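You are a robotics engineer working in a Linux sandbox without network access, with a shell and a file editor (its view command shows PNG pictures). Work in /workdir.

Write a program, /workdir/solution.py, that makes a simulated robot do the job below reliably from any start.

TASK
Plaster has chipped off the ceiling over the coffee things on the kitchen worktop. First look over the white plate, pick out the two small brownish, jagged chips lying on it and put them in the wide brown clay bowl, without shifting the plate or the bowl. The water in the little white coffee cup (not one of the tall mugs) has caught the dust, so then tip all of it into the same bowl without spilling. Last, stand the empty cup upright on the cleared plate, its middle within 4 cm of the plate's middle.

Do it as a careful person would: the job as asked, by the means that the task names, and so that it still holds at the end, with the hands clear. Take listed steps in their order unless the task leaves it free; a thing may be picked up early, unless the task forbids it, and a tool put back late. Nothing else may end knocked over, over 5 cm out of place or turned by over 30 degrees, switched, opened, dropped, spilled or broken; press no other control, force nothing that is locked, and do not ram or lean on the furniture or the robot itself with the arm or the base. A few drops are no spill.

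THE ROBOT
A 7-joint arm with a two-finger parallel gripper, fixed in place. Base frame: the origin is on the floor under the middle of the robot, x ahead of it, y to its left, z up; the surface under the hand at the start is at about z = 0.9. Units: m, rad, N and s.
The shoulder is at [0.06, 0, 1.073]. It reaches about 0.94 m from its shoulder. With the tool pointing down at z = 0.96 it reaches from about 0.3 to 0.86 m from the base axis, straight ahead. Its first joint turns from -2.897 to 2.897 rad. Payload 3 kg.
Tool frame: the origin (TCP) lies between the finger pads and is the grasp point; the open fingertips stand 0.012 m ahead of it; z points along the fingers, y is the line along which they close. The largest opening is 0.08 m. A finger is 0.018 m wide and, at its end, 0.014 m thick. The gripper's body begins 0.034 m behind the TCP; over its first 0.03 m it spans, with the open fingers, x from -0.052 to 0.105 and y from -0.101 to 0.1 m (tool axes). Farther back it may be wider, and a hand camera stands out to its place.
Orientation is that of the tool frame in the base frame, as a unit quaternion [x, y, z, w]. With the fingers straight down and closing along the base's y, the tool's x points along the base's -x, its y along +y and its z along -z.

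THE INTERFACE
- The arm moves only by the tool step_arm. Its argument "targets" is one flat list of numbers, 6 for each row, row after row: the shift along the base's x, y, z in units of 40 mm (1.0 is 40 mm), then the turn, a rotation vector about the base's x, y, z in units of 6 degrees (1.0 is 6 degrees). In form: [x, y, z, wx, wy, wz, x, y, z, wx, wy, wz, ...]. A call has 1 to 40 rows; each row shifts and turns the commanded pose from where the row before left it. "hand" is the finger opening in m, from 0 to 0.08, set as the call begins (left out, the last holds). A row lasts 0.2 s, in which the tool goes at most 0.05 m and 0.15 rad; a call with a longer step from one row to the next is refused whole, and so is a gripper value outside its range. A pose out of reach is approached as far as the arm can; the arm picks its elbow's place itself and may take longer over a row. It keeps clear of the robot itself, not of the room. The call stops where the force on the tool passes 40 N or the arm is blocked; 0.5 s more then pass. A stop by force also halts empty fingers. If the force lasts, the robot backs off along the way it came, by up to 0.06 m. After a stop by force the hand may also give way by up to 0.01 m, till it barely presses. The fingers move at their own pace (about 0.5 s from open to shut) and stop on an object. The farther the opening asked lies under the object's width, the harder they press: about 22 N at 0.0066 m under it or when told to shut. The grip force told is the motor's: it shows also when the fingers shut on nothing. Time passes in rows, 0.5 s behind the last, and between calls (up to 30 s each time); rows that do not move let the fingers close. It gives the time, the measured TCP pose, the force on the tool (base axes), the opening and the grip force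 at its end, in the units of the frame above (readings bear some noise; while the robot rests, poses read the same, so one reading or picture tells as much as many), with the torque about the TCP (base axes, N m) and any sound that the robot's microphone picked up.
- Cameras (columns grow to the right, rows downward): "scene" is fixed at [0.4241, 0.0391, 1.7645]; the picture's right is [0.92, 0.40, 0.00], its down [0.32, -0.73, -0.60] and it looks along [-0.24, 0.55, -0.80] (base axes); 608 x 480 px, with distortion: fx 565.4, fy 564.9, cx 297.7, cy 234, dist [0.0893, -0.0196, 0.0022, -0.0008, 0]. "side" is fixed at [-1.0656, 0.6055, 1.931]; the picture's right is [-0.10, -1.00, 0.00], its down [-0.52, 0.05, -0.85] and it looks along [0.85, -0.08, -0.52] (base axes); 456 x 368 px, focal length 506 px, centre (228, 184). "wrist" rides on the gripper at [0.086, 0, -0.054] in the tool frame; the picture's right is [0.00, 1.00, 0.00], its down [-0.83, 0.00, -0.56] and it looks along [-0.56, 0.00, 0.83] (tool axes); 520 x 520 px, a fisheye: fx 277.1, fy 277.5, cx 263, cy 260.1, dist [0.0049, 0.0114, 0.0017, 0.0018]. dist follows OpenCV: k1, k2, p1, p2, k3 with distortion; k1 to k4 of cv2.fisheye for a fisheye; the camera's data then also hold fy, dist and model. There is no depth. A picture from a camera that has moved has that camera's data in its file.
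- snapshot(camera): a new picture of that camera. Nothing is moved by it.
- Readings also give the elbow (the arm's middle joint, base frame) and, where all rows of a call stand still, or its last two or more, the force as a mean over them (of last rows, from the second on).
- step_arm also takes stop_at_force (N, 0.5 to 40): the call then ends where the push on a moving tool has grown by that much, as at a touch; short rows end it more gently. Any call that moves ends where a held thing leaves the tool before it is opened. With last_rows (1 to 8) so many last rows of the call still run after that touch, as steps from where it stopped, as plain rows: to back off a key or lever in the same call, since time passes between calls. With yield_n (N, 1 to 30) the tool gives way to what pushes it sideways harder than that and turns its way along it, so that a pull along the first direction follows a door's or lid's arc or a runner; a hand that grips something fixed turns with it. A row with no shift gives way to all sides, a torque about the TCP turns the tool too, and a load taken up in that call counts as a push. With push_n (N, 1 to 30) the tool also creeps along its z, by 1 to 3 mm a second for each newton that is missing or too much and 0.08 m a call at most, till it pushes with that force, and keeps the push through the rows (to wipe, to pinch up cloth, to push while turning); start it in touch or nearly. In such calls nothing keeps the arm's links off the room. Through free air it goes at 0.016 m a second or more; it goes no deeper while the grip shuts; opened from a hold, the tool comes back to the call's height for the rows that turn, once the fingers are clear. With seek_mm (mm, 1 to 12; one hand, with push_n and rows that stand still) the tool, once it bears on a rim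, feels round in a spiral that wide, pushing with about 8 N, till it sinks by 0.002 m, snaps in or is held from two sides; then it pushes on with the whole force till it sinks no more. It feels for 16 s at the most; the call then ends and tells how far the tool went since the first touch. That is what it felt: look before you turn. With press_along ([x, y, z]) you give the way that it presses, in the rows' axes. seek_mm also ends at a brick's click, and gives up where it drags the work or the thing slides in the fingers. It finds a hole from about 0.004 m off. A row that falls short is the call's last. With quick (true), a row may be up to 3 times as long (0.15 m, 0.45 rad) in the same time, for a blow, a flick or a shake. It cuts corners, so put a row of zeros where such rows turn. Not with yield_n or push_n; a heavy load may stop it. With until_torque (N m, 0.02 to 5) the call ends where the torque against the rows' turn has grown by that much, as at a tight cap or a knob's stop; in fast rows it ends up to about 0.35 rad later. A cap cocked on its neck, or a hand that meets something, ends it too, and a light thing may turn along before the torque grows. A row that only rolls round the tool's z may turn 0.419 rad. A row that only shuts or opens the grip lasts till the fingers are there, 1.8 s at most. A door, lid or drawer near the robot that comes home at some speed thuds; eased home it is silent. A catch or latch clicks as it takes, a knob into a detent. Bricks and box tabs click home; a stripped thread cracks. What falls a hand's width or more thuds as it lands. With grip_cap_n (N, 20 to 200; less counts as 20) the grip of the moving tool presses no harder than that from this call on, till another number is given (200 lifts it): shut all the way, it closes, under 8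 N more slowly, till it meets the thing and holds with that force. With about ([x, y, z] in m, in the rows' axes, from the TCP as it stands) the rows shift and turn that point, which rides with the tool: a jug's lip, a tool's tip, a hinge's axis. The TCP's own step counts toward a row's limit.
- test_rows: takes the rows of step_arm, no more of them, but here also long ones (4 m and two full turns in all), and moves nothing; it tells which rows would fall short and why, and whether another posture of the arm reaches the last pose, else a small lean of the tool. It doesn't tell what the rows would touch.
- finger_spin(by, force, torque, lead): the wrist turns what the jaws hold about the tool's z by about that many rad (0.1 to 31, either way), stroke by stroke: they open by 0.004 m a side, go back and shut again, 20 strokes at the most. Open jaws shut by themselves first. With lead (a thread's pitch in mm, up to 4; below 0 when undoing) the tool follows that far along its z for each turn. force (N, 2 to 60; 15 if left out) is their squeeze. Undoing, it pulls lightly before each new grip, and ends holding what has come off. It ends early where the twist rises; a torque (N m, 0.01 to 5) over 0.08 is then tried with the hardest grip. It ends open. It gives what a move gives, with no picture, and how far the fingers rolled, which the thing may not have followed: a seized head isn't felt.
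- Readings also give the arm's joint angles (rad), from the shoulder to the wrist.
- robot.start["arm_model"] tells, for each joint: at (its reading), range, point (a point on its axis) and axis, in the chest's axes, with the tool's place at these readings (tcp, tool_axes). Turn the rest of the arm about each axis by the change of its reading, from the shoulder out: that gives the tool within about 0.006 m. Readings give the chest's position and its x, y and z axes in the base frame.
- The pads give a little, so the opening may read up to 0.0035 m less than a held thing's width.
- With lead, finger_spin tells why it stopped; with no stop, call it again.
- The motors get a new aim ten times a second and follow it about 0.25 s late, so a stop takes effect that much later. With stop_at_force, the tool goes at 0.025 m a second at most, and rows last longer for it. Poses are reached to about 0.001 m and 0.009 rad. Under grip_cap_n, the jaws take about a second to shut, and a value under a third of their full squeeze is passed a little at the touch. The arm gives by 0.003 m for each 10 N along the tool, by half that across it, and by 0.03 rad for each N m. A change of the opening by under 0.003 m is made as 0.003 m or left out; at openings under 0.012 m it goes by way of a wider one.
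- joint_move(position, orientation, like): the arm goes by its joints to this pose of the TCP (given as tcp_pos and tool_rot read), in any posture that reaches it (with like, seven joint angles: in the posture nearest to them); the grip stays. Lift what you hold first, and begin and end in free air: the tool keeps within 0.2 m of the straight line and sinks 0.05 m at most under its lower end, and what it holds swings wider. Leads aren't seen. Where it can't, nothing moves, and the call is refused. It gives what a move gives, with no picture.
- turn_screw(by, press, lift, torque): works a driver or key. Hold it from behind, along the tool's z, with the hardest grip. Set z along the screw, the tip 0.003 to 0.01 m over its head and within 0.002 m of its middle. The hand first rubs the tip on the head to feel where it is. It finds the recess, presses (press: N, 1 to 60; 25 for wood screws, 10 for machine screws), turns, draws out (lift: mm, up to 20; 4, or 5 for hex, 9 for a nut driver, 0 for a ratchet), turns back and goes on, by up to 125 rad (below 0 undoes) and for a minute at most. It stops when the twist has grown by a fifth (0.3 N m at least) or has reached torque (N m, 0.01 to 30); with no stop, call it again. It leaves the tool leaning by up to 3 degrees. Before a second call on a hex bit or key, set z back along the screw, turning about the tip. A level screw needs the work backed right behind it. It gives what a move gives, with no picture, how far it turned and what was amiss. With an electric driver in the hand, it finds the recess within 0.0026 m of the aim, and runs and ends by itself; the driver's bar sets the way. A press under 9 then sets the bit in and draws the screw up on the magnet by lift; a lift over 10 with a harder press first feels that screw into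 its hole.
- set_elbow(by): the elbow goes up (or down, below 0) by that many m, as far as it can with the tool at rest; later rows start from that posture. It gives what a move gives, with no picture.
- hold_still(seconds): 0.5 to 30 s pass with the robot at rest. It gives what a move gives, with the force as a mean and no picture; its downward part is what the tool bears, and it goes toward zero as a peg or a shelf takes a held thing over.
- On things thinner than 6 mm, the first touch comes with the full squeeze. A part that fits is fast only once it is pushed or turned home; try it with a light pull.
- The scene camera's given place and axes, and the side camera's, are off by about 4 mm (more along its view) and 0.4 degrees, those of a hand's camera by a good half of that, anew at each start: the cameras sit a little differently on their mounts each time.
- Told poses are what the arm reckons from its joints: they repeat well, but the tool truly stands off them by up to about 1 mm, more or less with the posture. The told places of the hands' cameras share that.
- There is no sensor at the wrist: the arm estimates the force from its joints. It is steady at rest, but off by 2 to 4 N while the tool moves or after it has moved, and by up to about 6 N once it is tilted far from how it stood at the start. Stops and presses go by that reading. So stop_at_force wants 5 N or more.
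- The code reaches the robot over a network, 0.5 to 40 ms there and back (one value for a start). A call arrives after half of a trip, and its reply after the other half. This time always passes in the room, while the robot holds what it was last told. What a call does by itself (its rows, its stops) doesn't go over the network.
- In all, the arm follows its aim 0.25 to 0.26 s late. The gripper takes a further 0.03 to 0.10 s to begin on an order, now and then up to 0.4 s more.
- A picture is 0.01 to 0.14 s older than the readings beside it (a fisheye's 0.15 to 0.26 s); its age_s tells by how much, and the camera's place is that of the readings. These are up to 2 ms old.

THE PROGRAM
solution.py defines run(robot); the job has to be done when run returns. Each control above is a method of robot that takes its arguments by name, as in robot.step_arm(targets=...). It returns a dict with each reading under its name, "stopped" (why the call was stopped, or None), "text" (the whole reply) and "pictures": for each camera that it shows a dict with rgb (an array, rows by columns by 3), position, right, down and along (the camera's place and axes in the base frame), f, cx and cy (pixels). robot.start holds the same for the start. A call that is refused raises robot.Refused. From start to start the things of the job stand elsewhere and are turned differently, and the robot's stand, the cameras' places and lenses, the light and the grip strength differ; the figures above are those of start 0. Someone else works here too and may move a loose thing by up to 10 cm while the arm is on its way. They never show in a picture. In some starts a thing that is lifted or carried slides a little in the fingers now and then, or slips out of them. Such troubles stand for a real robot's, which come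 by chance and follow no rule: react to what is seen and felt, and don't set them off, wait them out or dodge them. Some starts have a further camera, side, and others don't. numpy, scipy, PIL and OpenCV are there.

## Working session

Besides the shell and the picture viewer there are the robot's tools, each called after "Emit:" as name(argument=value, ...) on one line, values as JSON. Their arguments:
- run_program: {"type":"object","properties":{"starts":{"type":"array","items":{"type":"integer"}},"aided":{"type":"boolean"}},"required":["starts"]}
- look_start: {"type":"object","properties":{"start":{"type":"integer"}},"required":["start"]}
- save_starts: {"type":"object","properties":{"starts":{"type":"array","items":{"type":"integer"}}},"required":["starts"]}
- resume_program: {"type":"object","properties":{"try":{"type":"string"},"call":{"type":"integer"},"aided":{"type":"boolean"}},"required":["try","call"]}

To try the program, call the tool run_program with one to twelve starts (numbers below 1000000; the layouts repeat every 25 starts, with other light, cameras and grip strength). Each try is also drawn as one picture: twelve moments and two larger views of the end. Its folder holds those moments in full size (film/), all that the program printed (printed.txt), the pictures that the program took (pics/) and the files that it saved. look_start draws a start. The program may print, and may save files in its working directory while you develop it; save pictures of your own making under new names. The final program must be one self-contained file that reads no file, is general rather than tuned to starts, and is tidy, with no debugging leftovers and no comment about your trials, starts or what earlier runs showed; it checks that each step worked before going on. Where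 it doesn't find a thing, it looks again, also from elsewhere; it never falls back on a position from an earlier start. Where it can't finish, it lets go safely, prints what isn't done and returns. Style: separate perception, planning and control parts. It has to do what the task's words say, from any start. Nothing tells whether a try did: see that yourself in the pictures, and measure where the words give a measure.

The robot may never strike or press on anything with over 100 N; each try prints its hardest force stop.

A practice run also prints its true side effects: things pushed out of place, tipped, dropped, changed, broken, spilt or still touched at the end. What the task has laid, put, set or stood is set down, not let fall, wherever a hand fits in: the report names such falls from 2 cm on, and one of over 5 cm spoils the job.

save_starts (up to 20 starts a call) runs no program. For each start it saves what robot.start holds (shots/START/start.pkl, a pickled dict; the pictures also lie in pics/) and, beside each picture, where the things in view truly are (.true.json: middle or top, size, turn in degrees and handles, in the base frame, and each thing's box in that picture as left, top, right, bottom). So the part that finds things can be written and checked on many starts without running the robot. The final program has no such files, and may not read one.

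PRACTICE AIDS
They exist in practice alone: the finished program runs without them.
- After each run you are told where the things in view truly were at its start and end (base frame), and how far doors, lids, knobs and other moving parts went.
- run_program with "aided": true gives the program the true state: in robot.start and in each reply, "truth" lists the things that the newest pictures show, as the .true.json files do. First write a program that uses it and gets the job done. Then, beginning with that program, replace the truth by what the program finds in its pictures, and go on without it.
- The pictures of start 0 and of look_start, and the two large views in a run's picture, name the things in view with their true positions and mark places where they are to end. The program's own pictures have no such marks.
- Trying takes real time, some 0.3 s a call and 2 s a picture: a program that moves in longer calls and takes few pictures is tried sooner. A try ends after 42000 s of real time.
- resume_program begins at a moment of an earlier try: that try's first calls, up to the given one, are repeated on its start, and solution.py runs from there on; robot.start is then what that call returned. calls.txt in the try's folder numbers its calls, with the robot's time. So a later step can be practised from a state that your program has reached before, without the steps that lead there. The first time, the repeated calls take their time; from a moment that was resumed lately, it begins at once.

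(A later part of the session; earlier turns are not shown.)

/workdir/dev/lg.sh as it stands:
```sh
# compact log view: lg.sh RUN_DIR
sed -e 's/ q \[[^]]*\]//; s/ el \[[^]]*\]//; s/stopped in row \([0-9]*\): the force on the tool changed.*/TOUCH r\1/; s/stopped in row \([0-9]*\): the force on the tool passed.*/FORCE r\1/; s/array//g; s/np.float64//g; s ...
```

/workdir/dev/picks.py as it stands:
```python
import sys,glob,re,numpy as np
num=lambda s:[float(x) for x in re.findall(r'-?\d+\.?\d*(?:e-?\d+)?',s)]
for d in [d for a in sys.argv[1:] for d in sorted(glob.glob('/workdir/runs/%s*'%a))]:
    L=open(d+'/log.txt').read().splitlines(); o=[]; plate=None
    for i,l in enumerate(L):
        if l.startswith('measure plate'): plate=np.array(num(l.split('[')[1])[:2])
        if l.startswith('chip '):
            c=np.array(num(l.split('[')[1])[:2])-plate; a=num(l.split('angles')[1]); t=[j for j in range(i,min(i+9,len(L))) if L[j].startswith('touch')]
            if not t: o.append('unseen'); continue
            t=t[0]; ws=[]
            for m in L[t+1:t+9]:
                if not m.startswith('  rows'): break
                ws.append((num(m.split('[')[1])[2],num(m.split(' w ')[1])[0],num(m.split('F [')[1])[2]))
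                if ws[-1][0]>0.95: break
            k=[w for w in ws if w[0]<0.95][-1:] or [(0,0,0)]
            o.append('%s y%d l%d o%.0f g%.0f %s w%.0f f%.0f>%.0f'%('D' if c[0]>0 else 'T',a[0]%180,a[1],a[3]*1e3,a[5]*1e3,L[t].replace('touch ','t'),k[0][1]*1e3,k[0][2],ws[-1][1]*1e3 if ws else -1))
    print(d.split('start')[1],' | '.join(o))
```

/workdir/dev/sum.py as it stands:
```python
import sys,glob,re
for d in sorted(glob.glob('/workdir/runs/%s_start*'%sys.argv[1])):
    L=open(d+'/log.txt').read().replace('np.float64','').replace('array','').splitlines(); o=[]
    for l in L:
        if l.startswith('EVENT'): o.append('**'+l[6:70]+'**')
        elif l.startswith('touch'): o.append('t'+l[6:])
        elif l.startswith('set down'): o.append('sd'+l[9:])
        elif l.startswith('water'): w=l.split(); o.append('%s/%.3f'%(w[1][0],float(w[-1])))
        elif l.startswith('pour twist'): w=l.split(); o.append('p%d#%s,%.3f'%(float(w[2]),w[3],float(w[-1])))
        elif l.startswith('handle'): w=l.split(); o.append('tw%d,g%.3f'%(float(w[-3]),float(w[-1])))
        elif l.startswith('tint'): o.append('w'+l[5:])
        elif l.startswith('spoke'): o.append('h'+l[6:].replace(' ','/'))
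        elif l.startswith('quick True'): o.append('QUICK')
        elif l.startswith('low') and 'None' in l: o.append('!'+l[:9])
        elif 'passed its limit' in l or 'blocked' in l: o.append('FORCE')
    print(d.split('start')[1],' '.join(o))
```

Emit:
run_program(starts=[500,514,515,517,518,519,520,521,522,523])

```text
start 500: the program ran to its end; ended at 198 s after 115 calls; force stops 0; side effects: none; picture: runs/044_start500/film.png
truly, at the start (base frame, m): plaster flake middle [0.179, 0.511, 0.91], turned 0.0 degrees; clay bowl middle [0.481, 0.532, 0.931], turned 97.0 degrees; plaster flake middle [0.24, 0.55, 0.91], turned 1.0 degrees; coffee cup middle [0.254, 0.681, 0.926], turned 84.0 degrees; side plate middle [0.21, 0.53, 0.908], turned 0.0 degrees
truly, at the end (base frame, m): clay bowl middle [0.481, 0.532, 0.931], turned 97.0 degrees; coffee cup middle [0.206, 0.524, 0.934], turned -127.0 degrees; side plate middle [0.21, 0.53, 0.908], turned 0.0 degrees
truly, parts that move: oven timer dial turns from 0 (shut) to 270 (open) degrees: -0 at the start, -0 to -0 on the way, -0 at the end

start 514: the program ran to its end; ended at 194 s after 117 calls; force stops 0; side effects: none; picture: runs/044_start514/film.png
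truly, at the start (base frame, m): plaster flake middle [0.179, 0.511, 0.91], turned 0.0 degrees; clay bowl middle [0.47, 0.472, 0.931], turned 96.0 degrees; plaster flake middle [0.24, 0.55, 0.91], turned 1.0 degrees; coffee cup middle [0.04, 0.454, 0.926], turned -8.0 degrees; side plate middle [0.21, 0.53, 0.908], turned 0.0 degrees
truly, at the end (base frame, m): clay bowl middle [0.47, 0.472, 0.931], turned 96.0 degrees; coffee cup middle [0.203, 0.529, 0.934], turned -163.0 degrees; side plate middle [0.21, 0.53, 0.908], turned 0.0 degrees
truly, parts that move: oven timer dial turns from 0 (shut) to 270 (open) degrees: -0 at the start, -0 to -0 on the way, -0 at the end

start 515: the program ran to its end; ended at 245 s after 139 calls; force stops 0; side effects: none; picture: runs/044_start515/film.png
truly, at the start (base frame, m): plaster flake middle [0.453, 0.27, 0.91], turned -45.0 degrees; clay bowl middle [0.704, 0.105, 0.931], turned -47.0 degrees; plaster flake middle [0.523, 0.254, 0.91], turned -44.0 degrees; coffee cup middle [0.324, 0.359, 0.926], turned 151.0 degrees; side plate middle [0.488, 0.262, 0.908], turned -45.0 degrees; cleaning cloth middle [0.274, 0.544, 0.905], its own corners [[0.206, 0.537, 0.903], [0.208, 0.532, 0.905], [0.21, 0.531, 0.906], [0.208, 0.536, 0.909]], 27% lying open
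truly, at the end (base frame, m): clay bowl middle [0.704, 0.105, 0.931], turned -46.0 degrees; coffee cup middle [0.484, 0.272, 0.934], turned 130.0 degrees; side plate middle [0.489, 0.263, 0.908], turned -45.0 degrees
truly, parts that move: programme dial turns from 0 (shut) to 300 (open) degrees: 0 at the start, 0 to 0 on the way, 0 at the end; spin speed dial turns from 0 (shut) to 120 (open) degrees: 60 at the start, 60 to 60 on the way, 60 at the end; oven timer dial turns from 0 (shut) to 270 (open) degrees: -0 at the start, -0 to -0 on the way, -0 at the end

start 517: the program ran to its end; ended at 205 s after 114 calls; force stops 0; side effects: none; picture: runs/044_start517/film.png
truly, at the start (base frame, m): plaster flake middle [0.129, 0.511, 0.91], turned 0.0 degrees; clay bowl middle [0.404, 0.561, 0.931], turned -69.0 degrees; plaster flake middle [0.19, 0.55, 0.91], turned 1.0 degrees; coffee cup middle [-0.017, 0.599, 0.926], turned 151.0 degrees; side plate middle [0.16, 0.53, 0.908], turned 0.0 degrees; cleaning cloth middle [-0.19, 0.579, 0.905], its own corners [[-0.234, 0.525, 0.903], [-0.229, 0.523, 0.905], [-0.227, 0.524, 0.906], [-0.232, 0.527, 0.909]], 27% lying open; cream pot middle [-0.025, 0.815, 0.933], turned 0.0 degrees
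truly, at the end (base frame, m): clay bowl middle [0.404, 0.561, 0.931], turned -69.0 degrees; coffee cup middle [0.154, 0.537, 0.934], turned 144.0 degrees; side plate middle [0.16, 0.53, 0.908], turned 0.0 degrees
truly, parts that move: programme dial turns from 0 (shut) to 300 (open) degrees: 0 at the start, 0 to 0 on the way, 0 at the end; spin speed dial turns from 0 (shut) to 120 (open) degrees: 60 at the start, 60 to 60 on the way, 60 at the end; oven timer dial turns from 0 (shut) to 270 (open) degrees: -0 at the start, -0 to -0 on the way, -0 at the end

start 518: the program ran to its end; ended at 256 s after 143 calls; force stops 0; side effects: none; picture: runs/044_start518/film.png
truly, at the start (base frame, m): plaster flake middle [0.229, 0.511, 0.91], turned 0.0 degrees; clay bowl middle [0.49, 0.515, 0.931], turned 78.0 degrees; plaster flake middle [0.29, 0.55, 0.91], turned 1.0 degrees; coffee cup middle [0.079, 0.705, 0.926], turned 105.0 degrees; side plate middle [0.26, 0.53, 0.908], turned 0.0 degrees; cream pot middle [0.075, 0.815, 0.933], turned 0.0 degrees; cleaning cloth middle [-0.09, 0.579, 0.905], its own corners [[-0.134, 0.525, 0.903], [-0.129, 0.523, 0.905], [-0.127, 0.524, 0.906], [-0.132, 0.527, 0.909]], 27% lying open
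truly, at the end (base frame, m): plaster flake middle [0.489, 0.519, 0.908], turned -8.0 degrees; clay bowl middle [0.49, 0.515, 0.931], turned 78.0 degrees; plaster flake middle [0.464, 0.502, 0.908], turned 41.0 degrees; coffee cup middle [0.252, 0.526, 0.934], turned -139.0 degrees; side plate middle [0.256, 0.531, 0.908], turned 1.0 degrees
truly, parts that move: programme dial turns from 0 (shut) to 300 (open) degrees: 0 at the start, 0 to 0 on the way, 0 at the end; spin speed dial turns from 0 (shut) to 120 (open) degrees: 60 at the start, 60 to 60 on the way, 60 at the end; oven timer dial turns from 0 (shut) to 270 (open) degrees: -0 at the start, -0 to -0 on the way, -0 at the end; half load button slides from 0 (shut) to 4 (open) mm: -0 at the start, -0 to -0 on the way, -0 at the end; washer start button slides from 0 (shut) to 4 (open) mm: -0 at the start, -0 to -0 on the way, -0 at the end

start 519: the program ran to its end; ended at 258 s after 166 calls; force stops 0; side effects: none; picture: runs/044_start519/film.png
truly, at the start (base frame, m): plaster flake middle [0.229, 0.461, 0.91], turned 0.0 degrees; clay bowl middle [0.527, 0.454, 0.931], turned -21.0 degrees; plaster flake middle [0.29, 0.5, 0.91], turned 1.0 degrees; coffee cup middle [0.068, 0.386, 0.926], turned 74.0 degrees; side plate middle [0.26, 0.48, 0.908], turned 0.0 degrees
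truly, at the end (base frame, m): plaster flake middle [0.522, 0.453, 0.908], turned 32.0 degrees; clay bowl middle [0.527, 0.454, 0.931], turned -21.0 degrees; plaster flake middle [0.539, 0.482, 0.908], turned 17.0 degrees; coffee cup middle [0.251, 0.48, 0.934], turned -175.0 degrees; side plate middle [0.261, 0.481, 0.908], turned 0.0 degrees
truly, parts that move: programme dial turns from 0 (shut) to 300 (open) degrees: 0 at the start, 0 to 0 on the way, 0 at the end; spin speed dial turns from 0 (shut) to 120 (open) degrees: 60 at the start, 60 to 60 on the way, 60 at the end; oven timer dial turns from 0 (shut) to 270 (open) degrees: -0 at the start, -0 to -0 on the way, -0 at the end; half load button slides from 0 (shut) to 4 (open) mm: -0 at the start, -0 to -0 on the way, -0 at the end; washer start button slides from 0 (shut) to 4 (open) mm: -0 at the start, -0 to -0 on the way, -0 at the end; washer power button slides from 0 (shut) to 4 (open) mm: -0 at the start, -0 to -0 on the way, -0 at the end; soap drawer slides from 0 (shut) to 160 (open) mm: 0 at the start, 0 to 0 on the way, 0 at the end

start 520: the program ran to its end; ended at 199 s after 115 calls; force stops 0; side effects: none; picture: runs/044_start520/film.png
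truly, at the start (base frame, m): plaster flake middle [0.179, 0.461, 0.91], turned 0.0 degrees; clay bowl middle [0.487, 0.517, 0.931], turned 68.0 degrees; plaster flake middle [0.24, 0.5, 0.91], turned 1.0 degrees; coffee cup middle [0.049, 0.454, 0.926], turned -164.0 degrees; side plate middle [0.21, 0.48, 0.908], turned 0.0 degrees
truly, at the end (base frame, m): clay bowl middle [0.487, 0.517, 0.931], turned 68.0 degrees; coffee cup middle [0.201, 0.481, 0.934], turned 179.0 degrees; side plate middle [0.21, 0.48, 0.908], turned 0.0 degrees
truly, parts that move: oven timer dial turns from 0 (shut) to 270 (open) degrees: -0 at the start, -0 to -0 on the way, -0 at the end

start 521: the program ran to its end; ended at 306 s after 187 calls; force stops 0; side effects: none; picture: runs/044_start521/film.png
truly, at the start (base frame, m): plaster flake middle [0.179, 0.461, 0.91], turned 0.0 degrees; clay bowl middle [0.47, 0.486, 0.931], turned -121.0 degrees; plaster flake middle [0.24, 0.5, 0.91], turned 1.0 degrees; coffee cup middle [0.04, 0.657, 0.926], turned -7.0 degrees; side plate middle [0.21, 0.48, 0.908], turned 0.0 degrees
truly, at the end (base frame, m): plaster flake middle [0.462, 0.487, 0.908], turned 1.0 degrees; clay bowl middle [0.466, 0.484, 0.931], turned -119.0 degrees; coffee cup middle [0.203, 0.48, 0.934], turned -171.0 degrees; side plate middle [0.21, 0.48, 0.908], turned 0.0 degrees
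truly, parts that move: programme dial turns from 0 (shut) to 300 (open) degrees: 0 at the start, 0 to 0 on the way, 0 at the end; spin speed dial turns from 0 (shut) to 120 (open) degrees: 60 at the start, 60 to 60 on the way, 60 at the end; oven timer dial turns from 0 (shut) to 270 (open) degrees: -0 at the start, -0 to -0 on the way, -0 at the end; half load button slides from 0 (shut) to 4 (open) mm: -0 at the start, -0 to -0 on the way, -0 at the end; washer start button slides from 0 (shut) to 4 (open) mm: -0 at the start, -0 to -0 on the way, -0 at the end

start 522: the program ran to its end; ended at 8 s after 6 calls; force stops 0; side effects: none; picture: runs/044_start522/film.png
truly, at the start (base frame, m): plaster flake middle [0.229, 0.561, 0.91], turned 0.0 degrees; clay bowl middle [0.515, 0.576, 0.931], turned 88.0 degrees; plaster flake middle [0.29, 0.6, 0.91], turned 1.0 degrees; coffee cup middle [0.084, 0.747, 0.926], turned 122.0 degrees; side plate middle [0.26, 0.58, 0.908], turned 0.0 degrees; cleaning cloth middle [-0.09, 0.629, 0.905], its own corners [[-0.134, 0.575, 0.903], [-0.129, 0.573, 0.905], [-0.127, 0.574, 0.906], [-0.132, 0.577, 0.909]], 27% lying open
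truly, at the end (base frame, m): plaster flake middle [0.229, 0.561, 0.91], turned 0.0 degrees; clay bowl middle [0.515, 0.576, 0.931], turned 88.0 degrees; plaster flake middle [0.29, 0.6, 0.91], turned 1.0 degrees; coffee cup middle [0.084, 0.747, 0.926], turned 122.0 degrees; side plate middle [0.26, 0.58, 0.908], turned 0.0 degrees
Stopped: the arm doesn't get where it has to go. Not done: looking over the worktop, putting the chips in the bowl, emptying the cup and standing it on the plate.

start 523: the program ran to its end; ended at 206 s after 128 calls; force stops 0; side effects: none; picture: runs/044_start523/film.png
truly, at the start (base frame, m): plaster flake middle [0.417, 0.234, 0.91], turned -45.0 degrees; clay bowl middle [0.657, 0.021, 0.931], turned -14.0 degrees; plaster flake middle [0.488, 0.219, 0.91], turned -44.0 degrees; coffee cup middle [0.362, 0.404, 0.926], turned 158.0 degrees; side plate middle [0.453, 0.226, 0.908], turned -45.0 degrees
truly, at the end (base frame, m): clay bowl middle [0.657, 0.021, 0.931], turned -14.0 degrees; coffee cup middle [0.447, 0.232, 0.934], turned 136.0 degrees; side plate middle [0.453, 0.226, 0.908], turned -45.0 degrees; mug middle [0.745, 0.326, 0.947], turned -35.0 degrees; crock lid middle [0.838, 0.265, 1.086], turned -45.0 degrees
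truly, parts that move: programme dial turns from 0 (shut) to 300 (open) degrees: 0 at the start, 0 to 0 on the way, 0 at the end; spin speed dial turns from 0 (shut) to 120 (open) degrees: 60 at the start, 60 to 60 on the way, 60 at the end; oven timer dial turns from 0 (shut) to 270 (open) degrees: -0 at the start, -0 to -0 on the way, -0 at the end
```

```bash
cd /workdir; python3 dev/sum.py 044; python3 dev/picks.py 044
```

```text
500 t0.3 t0.6 w-0.145 T/0.147 h0.32/0.04 tw325,g0.027 p91#0,0.011 sd0.2 w-0.019 F/0.001
514 t0.6 t0.6 w-0.16 T/0.195 h0.34/0.04 tw250,g0.027 p80#0,0.010 sd-0.2 w-0.001 F/0.001
515 t-0.1 t-0.0 **stray [0.554  0.1206] []** **stray [0.3526 0.4353] []** **stray [ 0.5497 -0.0072] []** w-0.156 T/0.182 h0.07/0.06 tw115,g0.027 p90#0,0.011 sd-0.2 w-0.007 F/0.002
517 t0.7 t0.8 w-0.188 T/0.181 h0.06/0.02 tw105,g0.027 p91#0,0.011 sd-0.2 w-0.015 F/0.001
518 t0.4 t1.0 w-0.146 T/0.241 h0.31/0.05 tw335,g0.027 **cup slid** sd15.8 w-0.229 T/0.239 h0.37/0.04 tw335,g0.027 **cup slid** sd14.9 w-0.215 T/0.235 h0.37/0.04 tw335,g0.027 p91#0,0.011 sd0.2 w0.005 F/0.001
519 t0.4 t0.7 w-0.149 T/0.221 h0.29/0.07 tw335,g0.027 **cup slid** sd13.5 w-0.104 T/0.224 h0.38/0.17 tw335,g0.027 p90#0,0.011 **pour put off** p90#0,0.011 sd0.2 w-0.009 F/0.001
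520 t0.4 t0.2 w-0.12 T/0.154 h0.28/0.02 tw115,g0.027 p91#0,0.011 sd0.3 w0.016 F/0.001
521 t0.4 t0.6 w-0.207 T/0.253 h0.34/0.05 tw255,g0.027 **cup slid** sd17.3 w-0.18 T/0.266 h0.38/0.06 tw244,g0.027 p131#0,0.012 **cup slid** sd-0.7 w-0.213 T/0.262 h0.37/0.09 tw245,g0.027 **cup slid** sd15.4 w-0.173 T/0.273 h0.37/0.07 tw239,g0.027 p90#0,0.011 sd-0.5 w-0.005 F/0.002
522 
523 t0.9 **chip slipped [0.49   0.2171 0.9584]** t0.6 t0.9 w-0.152 T/0.194 h0.29/0.06 tw115,g0.027 p90#0,0.011 sd-0.0 w-0.007 F/0.001
500 T y21 l0 o24 g34 t0.3 w15 f-2>15 | D y16 l0 o22 g2 t0.6 w5 f-2>5
514 T y16 l0 o24 g12 t0.6 w15 f1>15 | D y16 l0 o21 g34 t0.6 w10 f10>4
515 D y153 l0 o22 g34 t-0.1 w4 f0>4 | T y154 l0 o24 g12 t-0.0 w15 f3>15
517 T y16 l0 o24 g26 t0.7 w15 f1>15 | D y16 l0 o23 g34 t0.8 w5 f3>5
518 T y21 l0 o24 g34 t0.4 w15 f0>15 | D y16 l0 o22 g34 t1.0 w5 f4>5
519 T y19 l0 o24 g29 t0.4 w15 f1>15 | D y9 l0 o23 g34 t0.7 w4 f3>4
520 T y20 l0 o24 g20 t0.4 w15 f-0>15 | D y4 l0 o22 g33 t0.2 w2 f-1>2
521 T y20 l0 o24 g34 t0.4 w15 f1>15 | D y14 l0 o22 g34 t0.6 w4 f-0>4
522 
523 D y151 l0 o22 g34 t0.9 w11 f5>0 | D y177 l0 o21 g34 t0.6 w3 f0>3 | T y147 l0 o24 g34 t0.9 w14 f0>14
```

```bash
cd /workdir; cut -c1-330 runs/044_start522/log.txt | sed 's/np.float64//g'; echo; sh dev/lg.sh runs/044_start519 | grep -B5 -A3 'put off' | cut -c1-150; grep -h -A3 '^search plate' runs/044_start5*/log.txt | grep rows | head -30 | awk 'NR%3==1' | sed 's/F \[.* q / q /' | cut -c1-150
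```

```text
search plate 0.76926726 [0.255 0.588]
  rows 18 [-0.0205, 0.3859, 1.2475] err [-180.7 -138.7   27.5] F [-0.8, 0.2, 0.3] w 0.0799 0.0 q [1.14, -0.585, 0.461, 2.114, 0.243, 1.562, 1.508] el [-0.0199, -0.0869, 1.3769] 
  rows 18 [-0.0175, 0.3873, 1.2465] err [-177.7 -137.3   26.5] F [-0.1, -0.1, 0.8] w 0.0799 0.0 q [1.103, -0.592, 0.485, 2.114, 0.25, 1.562, 1.473] el [-0.0259, -0.086, 1.376] 
  rows 17 [-0.0156, 0.3896, 1.2469] err [-175.8 -135.    26.9] F [0.1, 0.8, 0.6] w 0.0799 0.1 q [1.07, -0.595, 0.506, 2.108, 0.253, 1.564, 1.442] el [-0.032, -0.0843, 1.3751] 
  rows 17 [-0.0127, 0.3913, 1.2459] err [-172.9 -133.3   25.9] F [0.0, 1.1, 0.2] w 0.0799 0.0 q [1.035, -0.6, 0.525, 2.107, 0.265, 1.564, 1.408] el [-0.0361, -0.082, 1.374] 
bowl False
  rows 19 [0.1927, 0.3986, 1.2299] err [ 0.5 -0.  -0.1] F [0.7, -0.2, -1.9] w 0.0799 0.1 q [1.162, -0.627, 0.066, 2.347, 0.052, 1.115, -0.045] el [0.0081, -0.106, 1.3772] 

  rows 35 [0.4845, 0.4766, 1.0298] err [ 0.4 -0.6 -0.2] F [-3.3, -2.5, -2.0] w 0.056 32.8 
measure bowl 0.2 [0.5273 0.4533] 0.0974 0.61
pour twist 90.9735 0 0.0113
  rows 3 [0.4841, 0.4773, 1.0297] err [ 0.   0.1 -0.3] F [-0.8, -2.2, -1.4] w 0.056 33.3 
  rows 6 [0.4843, 0.4772, 0.9793] err [ 0.2 -0.   0.3] F [-0.2, -0.6, -0.5] w 0.056 33.0 
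EVENT pour put off
  rows 6 [0.4837, 0.4772, 1.03] err [-0.6  0.   0. ] F [-0.5, -0.4, -5.4] w 0.056 32.6 
  rows 3 [0.4863, 0.4757, 1.0295] err [ 0.2 -0.1 -0.5] F [-1.5, 0.1, -3.6] w 0.056 32.5 
measure bowl 0.21 [0.5269 0.4534] 0.0976 0.61
  rows 18 [0.1181, 0.4633, 1.2197] err [-0.1 -0.1 -0.3]  q [1.058, -0.579, 0.339, 2.361, 0.188, 0.901, 0.002] el [-0.017, -0.08, 1.3799] 
  rows 21 [0.1809, 0.5384, 1.0408] err [-0.2 -0.8  0.8]  q [1.199, 0.04, 0.152, 2.103, -0.007, 0.993, -1.513] el [0.082, 0.0922, 1.3861] 
  rows 5 [0.2555, 0.4338, 1.2198] err [-0.3 -0.5 -0.2]  q [1.808, -0.616, -0.555, 2.327, -0.372, 0.934, 0.129] el [0.132, -0.1121, 1.3708] 
  rows 5 [0.4348, 0.2262, 1.2591] err [ 0.1 -0.7 -0.9]  q [0.951, -0.67, -0.305, 2.323, -0.274, 1.042, 0.211] el [0.0019, -0.124, 1.3699] 
  rows 19 [0.0815, 0.4597, 1.2198] err [-0.   0.  -0.2]  q [1.969, -0.6, -0.344, 2.365, -0.377, 0.948, 0.428] el [0.1301, -0.094, 1.378] 
  rows 21 [0.1386, 0.5406, 1.0397] err [ 0.   0.7 -0.3]  q [2.419, 0.052, -1.004, 2.117, 0.052, 1.0, -1.555] el [0.0601, 0.0921, 1.3859] 
  rows 5 [0.292, 0.4277, 1.2202] err [-0.5 -0.6  0.2]  q [1.4, -0.503, -0.293, 2.314, -0.12, 0.876, -0.052] el [0.0691, -0.0859, 1.3879] 
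  rows 5 [0.2453, 0.4063, 1.2596] err [ 0.1 -1.1 -0.4]  q [1.405, -0.621, -0.201, 2.309, -0.171, 1.011, 0.126] el [0.0567, -0.1189, 1.377] 
  rows 18 [0.1193, 0.4205, 1.2206] err [ 0.1 -0.7  0.6]  q [1.253, -0.688, 0.162, 2.457, 0.058, 0.935, 0.112] el [0.004, -0.127, 1.3688] 
  rows 21 [0.1845, 0.4949, 1.0397] err [ 0.1 -0.1 -0.3]  q [1.524, -0.079, -0.197, 2.244, -0.016, 0.97, -1.501] el [0.079, 0.0551, 1.3942] 
```

```bash
cd /workdir; ls; wc -l src/*.py; cat src/a_head.py src/b_perception.py
```

```text
dev
old
pics
runs
shots
solution.py
src
start0
v
   67 src/a_head.py
  268 src/b_perception.py
  261 src/c_planning.py
  154 src/d_control.py
  325 src/e_job.py
    5 src/f_debug.py
 1080 total
"""Clear two plaster chips into the clay bowl, empty the coffee cup there, stand the cup on the plate."""
from dataclasses import dataclass, replace
from itertools import product

import cv2
import numpy as np
from scipy.spatial import cKDTree
from scipy.spatial.transform import Rotation

# The worktop and the crockery (m); heights count from the floor.
WORKTOP = 0.90
PLATE_RADIUS, PLATE_RIM = 0.095, WORKTOP + 0.017
WELL_RADIUS, WELL_FLOOR = 0.056, WORKTOP + 0.008
BOWL_RADIUS, BOWL_RIM, BOWL_FLOOR = 0.098, WORKTOP + 0.061, WORKTOP + 0.006
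CUP_RADIUS, CUP_HEIGHT, HANDLE_REACH = 0.030, 0.052, 0.052
CHIPS, CHIP_HEIGHT = 2, 0.007

# The robot (m).
SHOULDER = np.array([0.06, 0.0, 1.073])
FINGERTIP = 0.012
FULL_OPENING = 0.08

UP = np.array([0.0, 0.0, 1.0])
AROUND = np.linspace(0, 2 * np.pi, 90, endpoint=False)


def heading(angle):
    return np.array([np.cos(angle), np.sin(angle)])


def azimuth(vector):
    return float(np.arctan2(vector[1], vector[0]))


def wrap(angle):
    return (angle + np.pi) % (2 * np.pi) - np.pi


def at(xy, z):
    """Points over xy (one or many) at height z."""
    xy = np.asarray(xy, float)[..., :2]
    return np.concatenate([xy, np.broadcast_to(z, xy.shape[:-1])[..., None]], axis=-1)


def apart(a, b):
    """Level distance between points."""
    return np.linalg.norm(np.asarray(a)[..., :2] - np.asarray(b)[..., :2], axis=-1)


def circle(centre, radius, z):
    return at(centre + radius * heading(AROUND).T, z)


@dataclass
class Pose:
    position: np.ndarray
    rotation: Rotation

    def to_base(self, points):
        return np.asarray(points) @ self.rotation.as_matrix().T + self.position

    def to_local(self, points):
        return (np.asarray(points) - self.position) @ self.rotation.as_matrix()

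    def shifted(self, by):
        return Pose(self.position + by, self.rotation)


# ---------------------------------------------------------------- perception

LIGHT, WARM, RED, SEEN = range(4)


class Picture:
    """A calibrated picture, sampled at points of the base frame.

    Its layers are log brightness, log red over blue, log red over green, and whether a pixel shows the room.
    """

    def __init__(self, data, tool=None, opening=FULL_OPENING, offset=np.zeros(3)):
        self.data = data
        self.tool = tool
        self.position = np.array(data["position"], float)
        self.axes = np.array([data["right"], data["down"], data["along"]], float)
        rgb = cv2.GaussianBlur(np.asarray(data["rgb"], np.float32), (0, 0), 0.7)
        red, green, blue = cv2.split(np.log(rgb + 6))
        seen = (cv2.erode(rgb.max(axis=2), np.ones((3, 3))) > 3).astype(np.float32)
        if tool is not None:
            self._hide_hand(seen, opening)
            self.position += tool.rotation.apply(offset)
        self.layers = cv2.merge([green, red - blue, red - green, seen])

    def _hide_hand(self, seen, opening):
        half = opening / 2
        parts = [[(x, y, z) for x, z in ((0.029, -0.034), (-0.05, -0.034), (0.029, -0.09)) for y in (y0, y0 + 0.04)]
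                 for y0 in np.arange(-0.12, 0.1, 0.04)]
        for side in (-1, 1):
            tip = product((-0.012, 0.012), (half - 0.002, half + 0.016), (FINGERTIP + 0.002, -0.012))
            root = product((-0.012, 0.016), (half + 0.01, half + 0.036), (-0.034,))
            parts.append([(x, side * y, z) for x, y, z in (*tip, *root)])
        for part in parts:
            corners = self.project(self.tool.to_base(part)).round().astype(np.int32)
            cv2.fillConvexPoly(seen, cv2.convexHull(corners), 0)

    def project(self, points):
        x, y, z = np.moveaxis((np.asarray(points) - self.position) @ self.axes.T, -1, 0)
        k = self.data.get("dist")
        if self.data.get("model") == "fisheye":
            r = np.hypot(x, y) + 1e-9
            angle = np.arctan2(r, z)
            scale = angle * np.polyval([*k[3::-1], 1], angle ** 2) / r
            u, v = x * scale, y * scale
        else:
            depth = np.maximum(z, 0.7 * np.hypot(x, y) + 1e-6)
            u, v = x / depth, y / depth
            if k is not None:
                r2 = u * u + v * v
                scale = np.polyval([k[4], k[1], k[0], 1], r2)
                u, v = (u * scale + 2 * k[2] * u * v + k[3] * (r2 + 2 * u * u),
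                        v * scale + 2 * k[3] * u * v + k[2] * (r2 + 2 * v * v))
        f = self.data["f"]
        return np.stack([f * u + self.data["cx"], self.data.get("fy", f) * v + self.data["cy"]], axis=-1)

    def rays(self):
        """Direction of each pixel of the hand camera's fisheye, in the base frame."""
        rows, columns = np.indices(self.layers.shape[:2])
        u, v = (columns - self.data["cx"]) / self.data["f"], (rows - self.data["cy"]) / self.data["fy"]
        angles = np.linspace(0, 1.6, 200)
        r = np.hypot(u, v) + 1e-9
        angle = np.interp(r, angles * np.polyval([*self.data["dist"][3::-1], 1], angles ** 2), angles)
        return np.dstack([u / r * np.sin(angle), v / r * np.sin(angle), np.cos(angle)]) @ self.axes

    def sample(self, points):
        """The layers at a two-dimensional array of points, as [layer, row, column]."""
        pixels = self.project(points).astype(np.float32)
        values = cv2.remap(self.layers, pixels, None, cv2.INTER_LINEAR, borderMode=cv2.BORDER_REPLICATE)
        inside = ((pixels > 0) & (pixels < np.array(self.layers.shape[1::-1]) - 1)).all(axis=-1)
        values[..., SEEN] = inside & (values[..., SEEN] > 0.99)
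        return np.moveaxis(values, -1, 0).copy()


def grid(centre, half, step):
    ticks = np.arange(-round(half / step), round(half / step) + 1) * step
    return np.stack(np.meshgrid(centre[0] + ticks, centre[1] + ticks), axis=-1)


def ramp(value, low, high):
    return np.clip((value - low) / (high - low), 0, 1)


def white(layers):
    return ramp(layers[WARM], 0.55, 0.35) * ramp(layers[LIGHT], 3.3, 3.8) * layers[SEEN]


def clay(layers):
    return ramp(layers[RED], 0.30, 0.40) * ramp(layers[WARM], 0.45, 0.65) * layers[SEEN]


@dataclass
class Vessel:
    """A round thing: its edges are (radius, layer, sign of the outward change), its scores the least that count."""
    name: str
    rim: float
    colour: object
    edges: tuple
    step: float
    far_score: float
    close_score: float


PLATE = Vessel("plate", PLATE_RIM, white, ((PLATE_RADIUS, WARM, 1),), 0.003, 0.5, 0.25)
BOWL = Vessel("bowl", BOWL_RIM, clay, ((BOWL_RADIUS, RED, -1),), 0.004, 0.27, 0.05)
CUP = Vessel("cup", WORKTOP + CUP_HEIGHT, white,
             ((CUP_RADIUS + 0.001, LIGHT, -1), (CUP_RADIUS - 0.003, LIGHT, 1)), 0.0015, 0.3, 0.2)


def likeness(picture, vessel, places):
    """For each place of a grid, how well the vessel's rim and colour show around it (0 to 1)."""
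    layers = picture.sample(at(places, vessel.rim))
    outer = vessel.edges[0][0]
    offsets = grid((0, 0), outer + 2 * vessel.step, vessel.step)
    radius = np.linalg.norm(offsets, axis=-1) + 1e-9
    seen = cv2.erode(layers[SEEN], np.ones((5, 5)))
    score = 0
    for edge, layer, sign in vessel.edges:
        smooth = cv2.GaussianBlur(layers[layer], (0, 0), 0.7)
        slope = np.array(np.gradient(smooth)[::-1])
        slope *= seen / (np.hypot(*slope) + 0.025)
        ring = np.exp(-0.5 * ((radius - edge) / (0.7 * vessel.step)) ** 2)
        for axis in range(2):
            score += sign * cv2.filter2D(slope[axis], -1, ring * offsets[..., axis] / radius / ring.sum())
    disc = radius < 0.85 * outer
    colour = cv2.filter2D(vessel.colour(layers), -1, disc / disc.sum())
    return np.maximum(score / len(vessel.edges), 0) * colour


def spot(pictures, vessel, centre, half):
    """Likely places of a vessel within a square, best first, as (score, place)."""
    places = grid(centre, half + vessel.edges[0][0], vessel.step)
    score = np.mean([likeness(picture, vessel, places) for picture in pictures], axis=0)
    peaks = (score == cv2.dilate(score, np.ones((25, 25)))) & (score > 0.05)
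    return sorted(zip(score[peaks], places[peaks]), key=lambda found: -found[0])


def trace_rim(picture, vessel, centre):
    """Fit a circle to the rim near a rough centre: (centre, radius, share of the rim that shows on it)."""
    radius, rays = vessel.edges[0][0], heading(AROUND).T
    design = np.column_stack([rays, np.ones(len(rays))])
    pitch = vessel.step / 6
    for reach in (12, 8):
        along = np.arange(-reach - 4, reach + 5) * pitch
        strength, seen = 0, True
        for edge, layer, sign in vessel.edges:
            layers = picture.sample(at(centre + rays[:, None] * (edge + along)[:, None], vessel.rim))
            strength += sign * np.gradient(cv2.GaussianBlur(layers[layer], (0, 0), 1.5, sigmaY=0.5), axis=1)[:, 4:-4]
            seen &= layers[SEEN].all(axis=1)
        miss = along[4:-4][strength.argmax(axis=1)]
        usable = seen & (strength.max(axis=1) > 0.008)
        if usable.mean() < 0.3:
            return centre, radius, 0.0
        weight = usable.astype(float)
        for _ in range(10):
            fit = np.linalg.lstsq(design * weight[:, None], miss * weight, rcond=None)[0]
            error = miss - design @ fit
            weight = usable / (1 + (error / (3 * pitch)) ** 2)
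        centre = centre + fit[:2]
    return centre, radius + fit[2], float(np.mean(usable & (abs(error) < 5 * pitch)))


def measure(picture, vessel, near):
    """(centre, radius) of a vessel in a close picture, or None if it doesn't show near that place."""
    for score, rough in spot([picture], vessel, near, 0.12)[:1]:
        centre, radius, share = trace_rim(picture, vessel, rough)
        log('measure', vessel.name, round(score, 2), centre, round(radius, 4), round(share, 2))
        if score > vessel.close_score and share > 0.35 and abs(radius / vessel.edges[0][0] - 1) < 0.08:
            return centre, radius
    return None


def camera_offset(views, near):
    """Mounting error of the hand camera (tool axes) from two views of the plate with the hand turned half round."""
    rims = [measure(view, PLATE, near) for view in views]
    if None in rims or apart(rims[0][0], rims[1][0]) > 0.02:
        return None
    stretch = PLATE_RADIUS / np.mean([radius for _, radius in rims]) - 1
    a, b = (centre + (centre - view.position[:2]) * stretch for (centre, _), view in zip(rims, views))
    return views[0].tool.rotation.inv().apply(at((b - a) / 2, stretch * (views[0].position[2] - PLATE_RIM)))


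def plate_colour(picture, plate):
    """The layers of plain white, as this camera shows it."""
    return np.median(picture.sample(at(grid(plate, 0.035, 0.003), WELL_FLOOR)), axis=(1, 2))


@dataclass
class Chip:
    centre: np.ndarray
    outline: np.ndarray


def find_chips(picture, plain, centre, radius, floor):
    """Small brown patches within a radius of the centre, on a surface at the given height."""
    step = 0.0006
    places = grid(centre, radius + 0.02, step)
    layers = picture.sample(at(places, floor + CHIP_HEIGHT / 2))
    light, warm, red = (cv2.GaussianBlur(layers[k], (0, 0), 1) - plain[k] for k in (LIGHT, WARM, RED))
    brown = (abs(warm - 0.33) < 0.17) & (red > 0.03) & (red < 0.06 + 0.4 * warm) & (light < -0.1) & (layers[SEEN] > 0)
    brown = cv2.morphologyEx(brown.astype(np.uint8), cv2.MORPH_OPEN, cv2.getStructuringElement(cv2.MORPH_ELLIPSE, (7, 7)))
    count, labels = cv2.connectedComponents(brown)
    chips = []
    for label in range(1, count):
        patch = places[labels == label]
        middle = patch.mean(axis=0)
        if 50e-6 < len(patch) * step ** 2 < 450e-6 and apart(patch, middle).max() < 0.02 and apart(middle, centre) < radius:
            chips.append(Chip(middle, cv2.convexHull(patch.astype(np.float32))[:, 0]))
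    return chips


def wood_around(picture, plain, place):
    """Share of the ground around a place that is bare wooden worktop."""
    layers = picture.sample(at(place + np.multiply.outer((0.017, 0.022), heading(AROUND).T), WORKTOP))
    warm, red = layers[WARM] - plain[WARM], layers[RED] - plain[RED]
    return float(np.mean((warm > 0.5) & (red < 0.45 * warm) & (layers[SEEN] > 0)))


def shows_water(picture, cup, rim):
    """Whether the inside of the cup is bluer at the bottom than just under the rim."""
    bottom = picture.sample(at(grid(cup, 0.012, 0.001), rim - 0.04))
    wall = picture.sample(circle(cup, CUP_RADIUS - 0.004, rim - 0.009)[None])
    tint = np.median(bottom, axis=(1, 2)) - np.median(wall, axis=(1, 2))
    log('tint', round(tint[WARM] + 2 * tint[RED], 3))
    return tint[WARM] + 2 * tint[RED] < -0.06


def find_handle(picture, cup, rim):
    """Direction of the cup's handle: the spoke that stands out most from the ground on both its sides."""
    bearings = np.radians(np.arange(0, 360, 2))
    out, across = heading(bearings).T[:, None], heading(bearings + np.pi / 2).T[:, None]
    spokes = cup + out * np.linspace(CUP_RADIUS + 0.005, HANDLE_REACH - 0.004, 12)[:, None]
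    middle, *sides = (picture.sample(at(spokes + across * side, rim - 0.008)) for side in (0, -0.006, 0.006))
    contrast = [(side[WARM] - middle[WARM] + 0.7 * (middle[LIGHT] - side[LIGHT])) * side[SEEN] for side in sides]
    score = (np.clip(np.minimum(*contrast), 0, 0.5) * middle[SEEN]).mean(axis=1)
    score = np.convolve(np.r_[score[-2:], score, score[:2]], np.ones(5) / 5, "valid")
    log('spoke', round(score.max(), 2), round(score[abs(wrap(bearings - bearings[score.argmax()])) > 0.4].max(), 2))
    return bearings[score.argmax()]


def standing_things(reference, others, centre):
    """Points on whatever stands up from the worktop, by matching a picture with others at a range of heights."""
    def standardise(image):
        image = image - cv2.blur(image, (7, 7))
        spread = np.sqrt(np.maximum(cv2.blur(image * image, (7, 7)), 0))
        return image / (spread + 0.01), spread

    rays = reference.rays()
    light, texture = standardise(reference.layers[..., LIGHT])
    heights = np.arange(WORKTOP - 0.1, WORKTOP + 0.22, 0.005)
    scores = []
    for z in heights:
        points = reference.position + rays * ((z - reference.position[2]) / np.minimum(rays[..., 2:], -0.1))
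        matches = []
        for other in others:
            layers = other.sample(points)
            matches.append(cv2.blur(light * standardise(layers[LIGHT])[0] * layers[SEEN], (7, 7)))
        scores.append(np.sort(matches, axis=0)[-2:].mean(axis=0))
    scores = np.array(scores)
    top, z = scores.max(axis=0), heights[scores.argmax(axis=0)]
    rival = np.where(abs(heights[:, None, None] - z) > 0.018, scores, -1).max(axis=0)
    points = reference.position + rays * ((z - reference.position[2]) / np.minimum(rays[..., 2], -0.1))[..., None]
    sure = (top > 0.45) & (top - rival > 0.12) & (cv2.erode(reference.layers[..., SEEN], np.ones((9, 9))) > 0)
    points = points[sure & (z > WORKTOP + 0.03) & (z < heights[-2]) & (apart(points, centre) < 0.6)]
    cells, counts = np.unique((points / 0.012).round(), axis=0, return_counts=True)
    points = cells[counts >= 8] * 0.012
    return points[cKDTree(points).query_ball_point(points, 0.03, return_length=True) >= 5]
```

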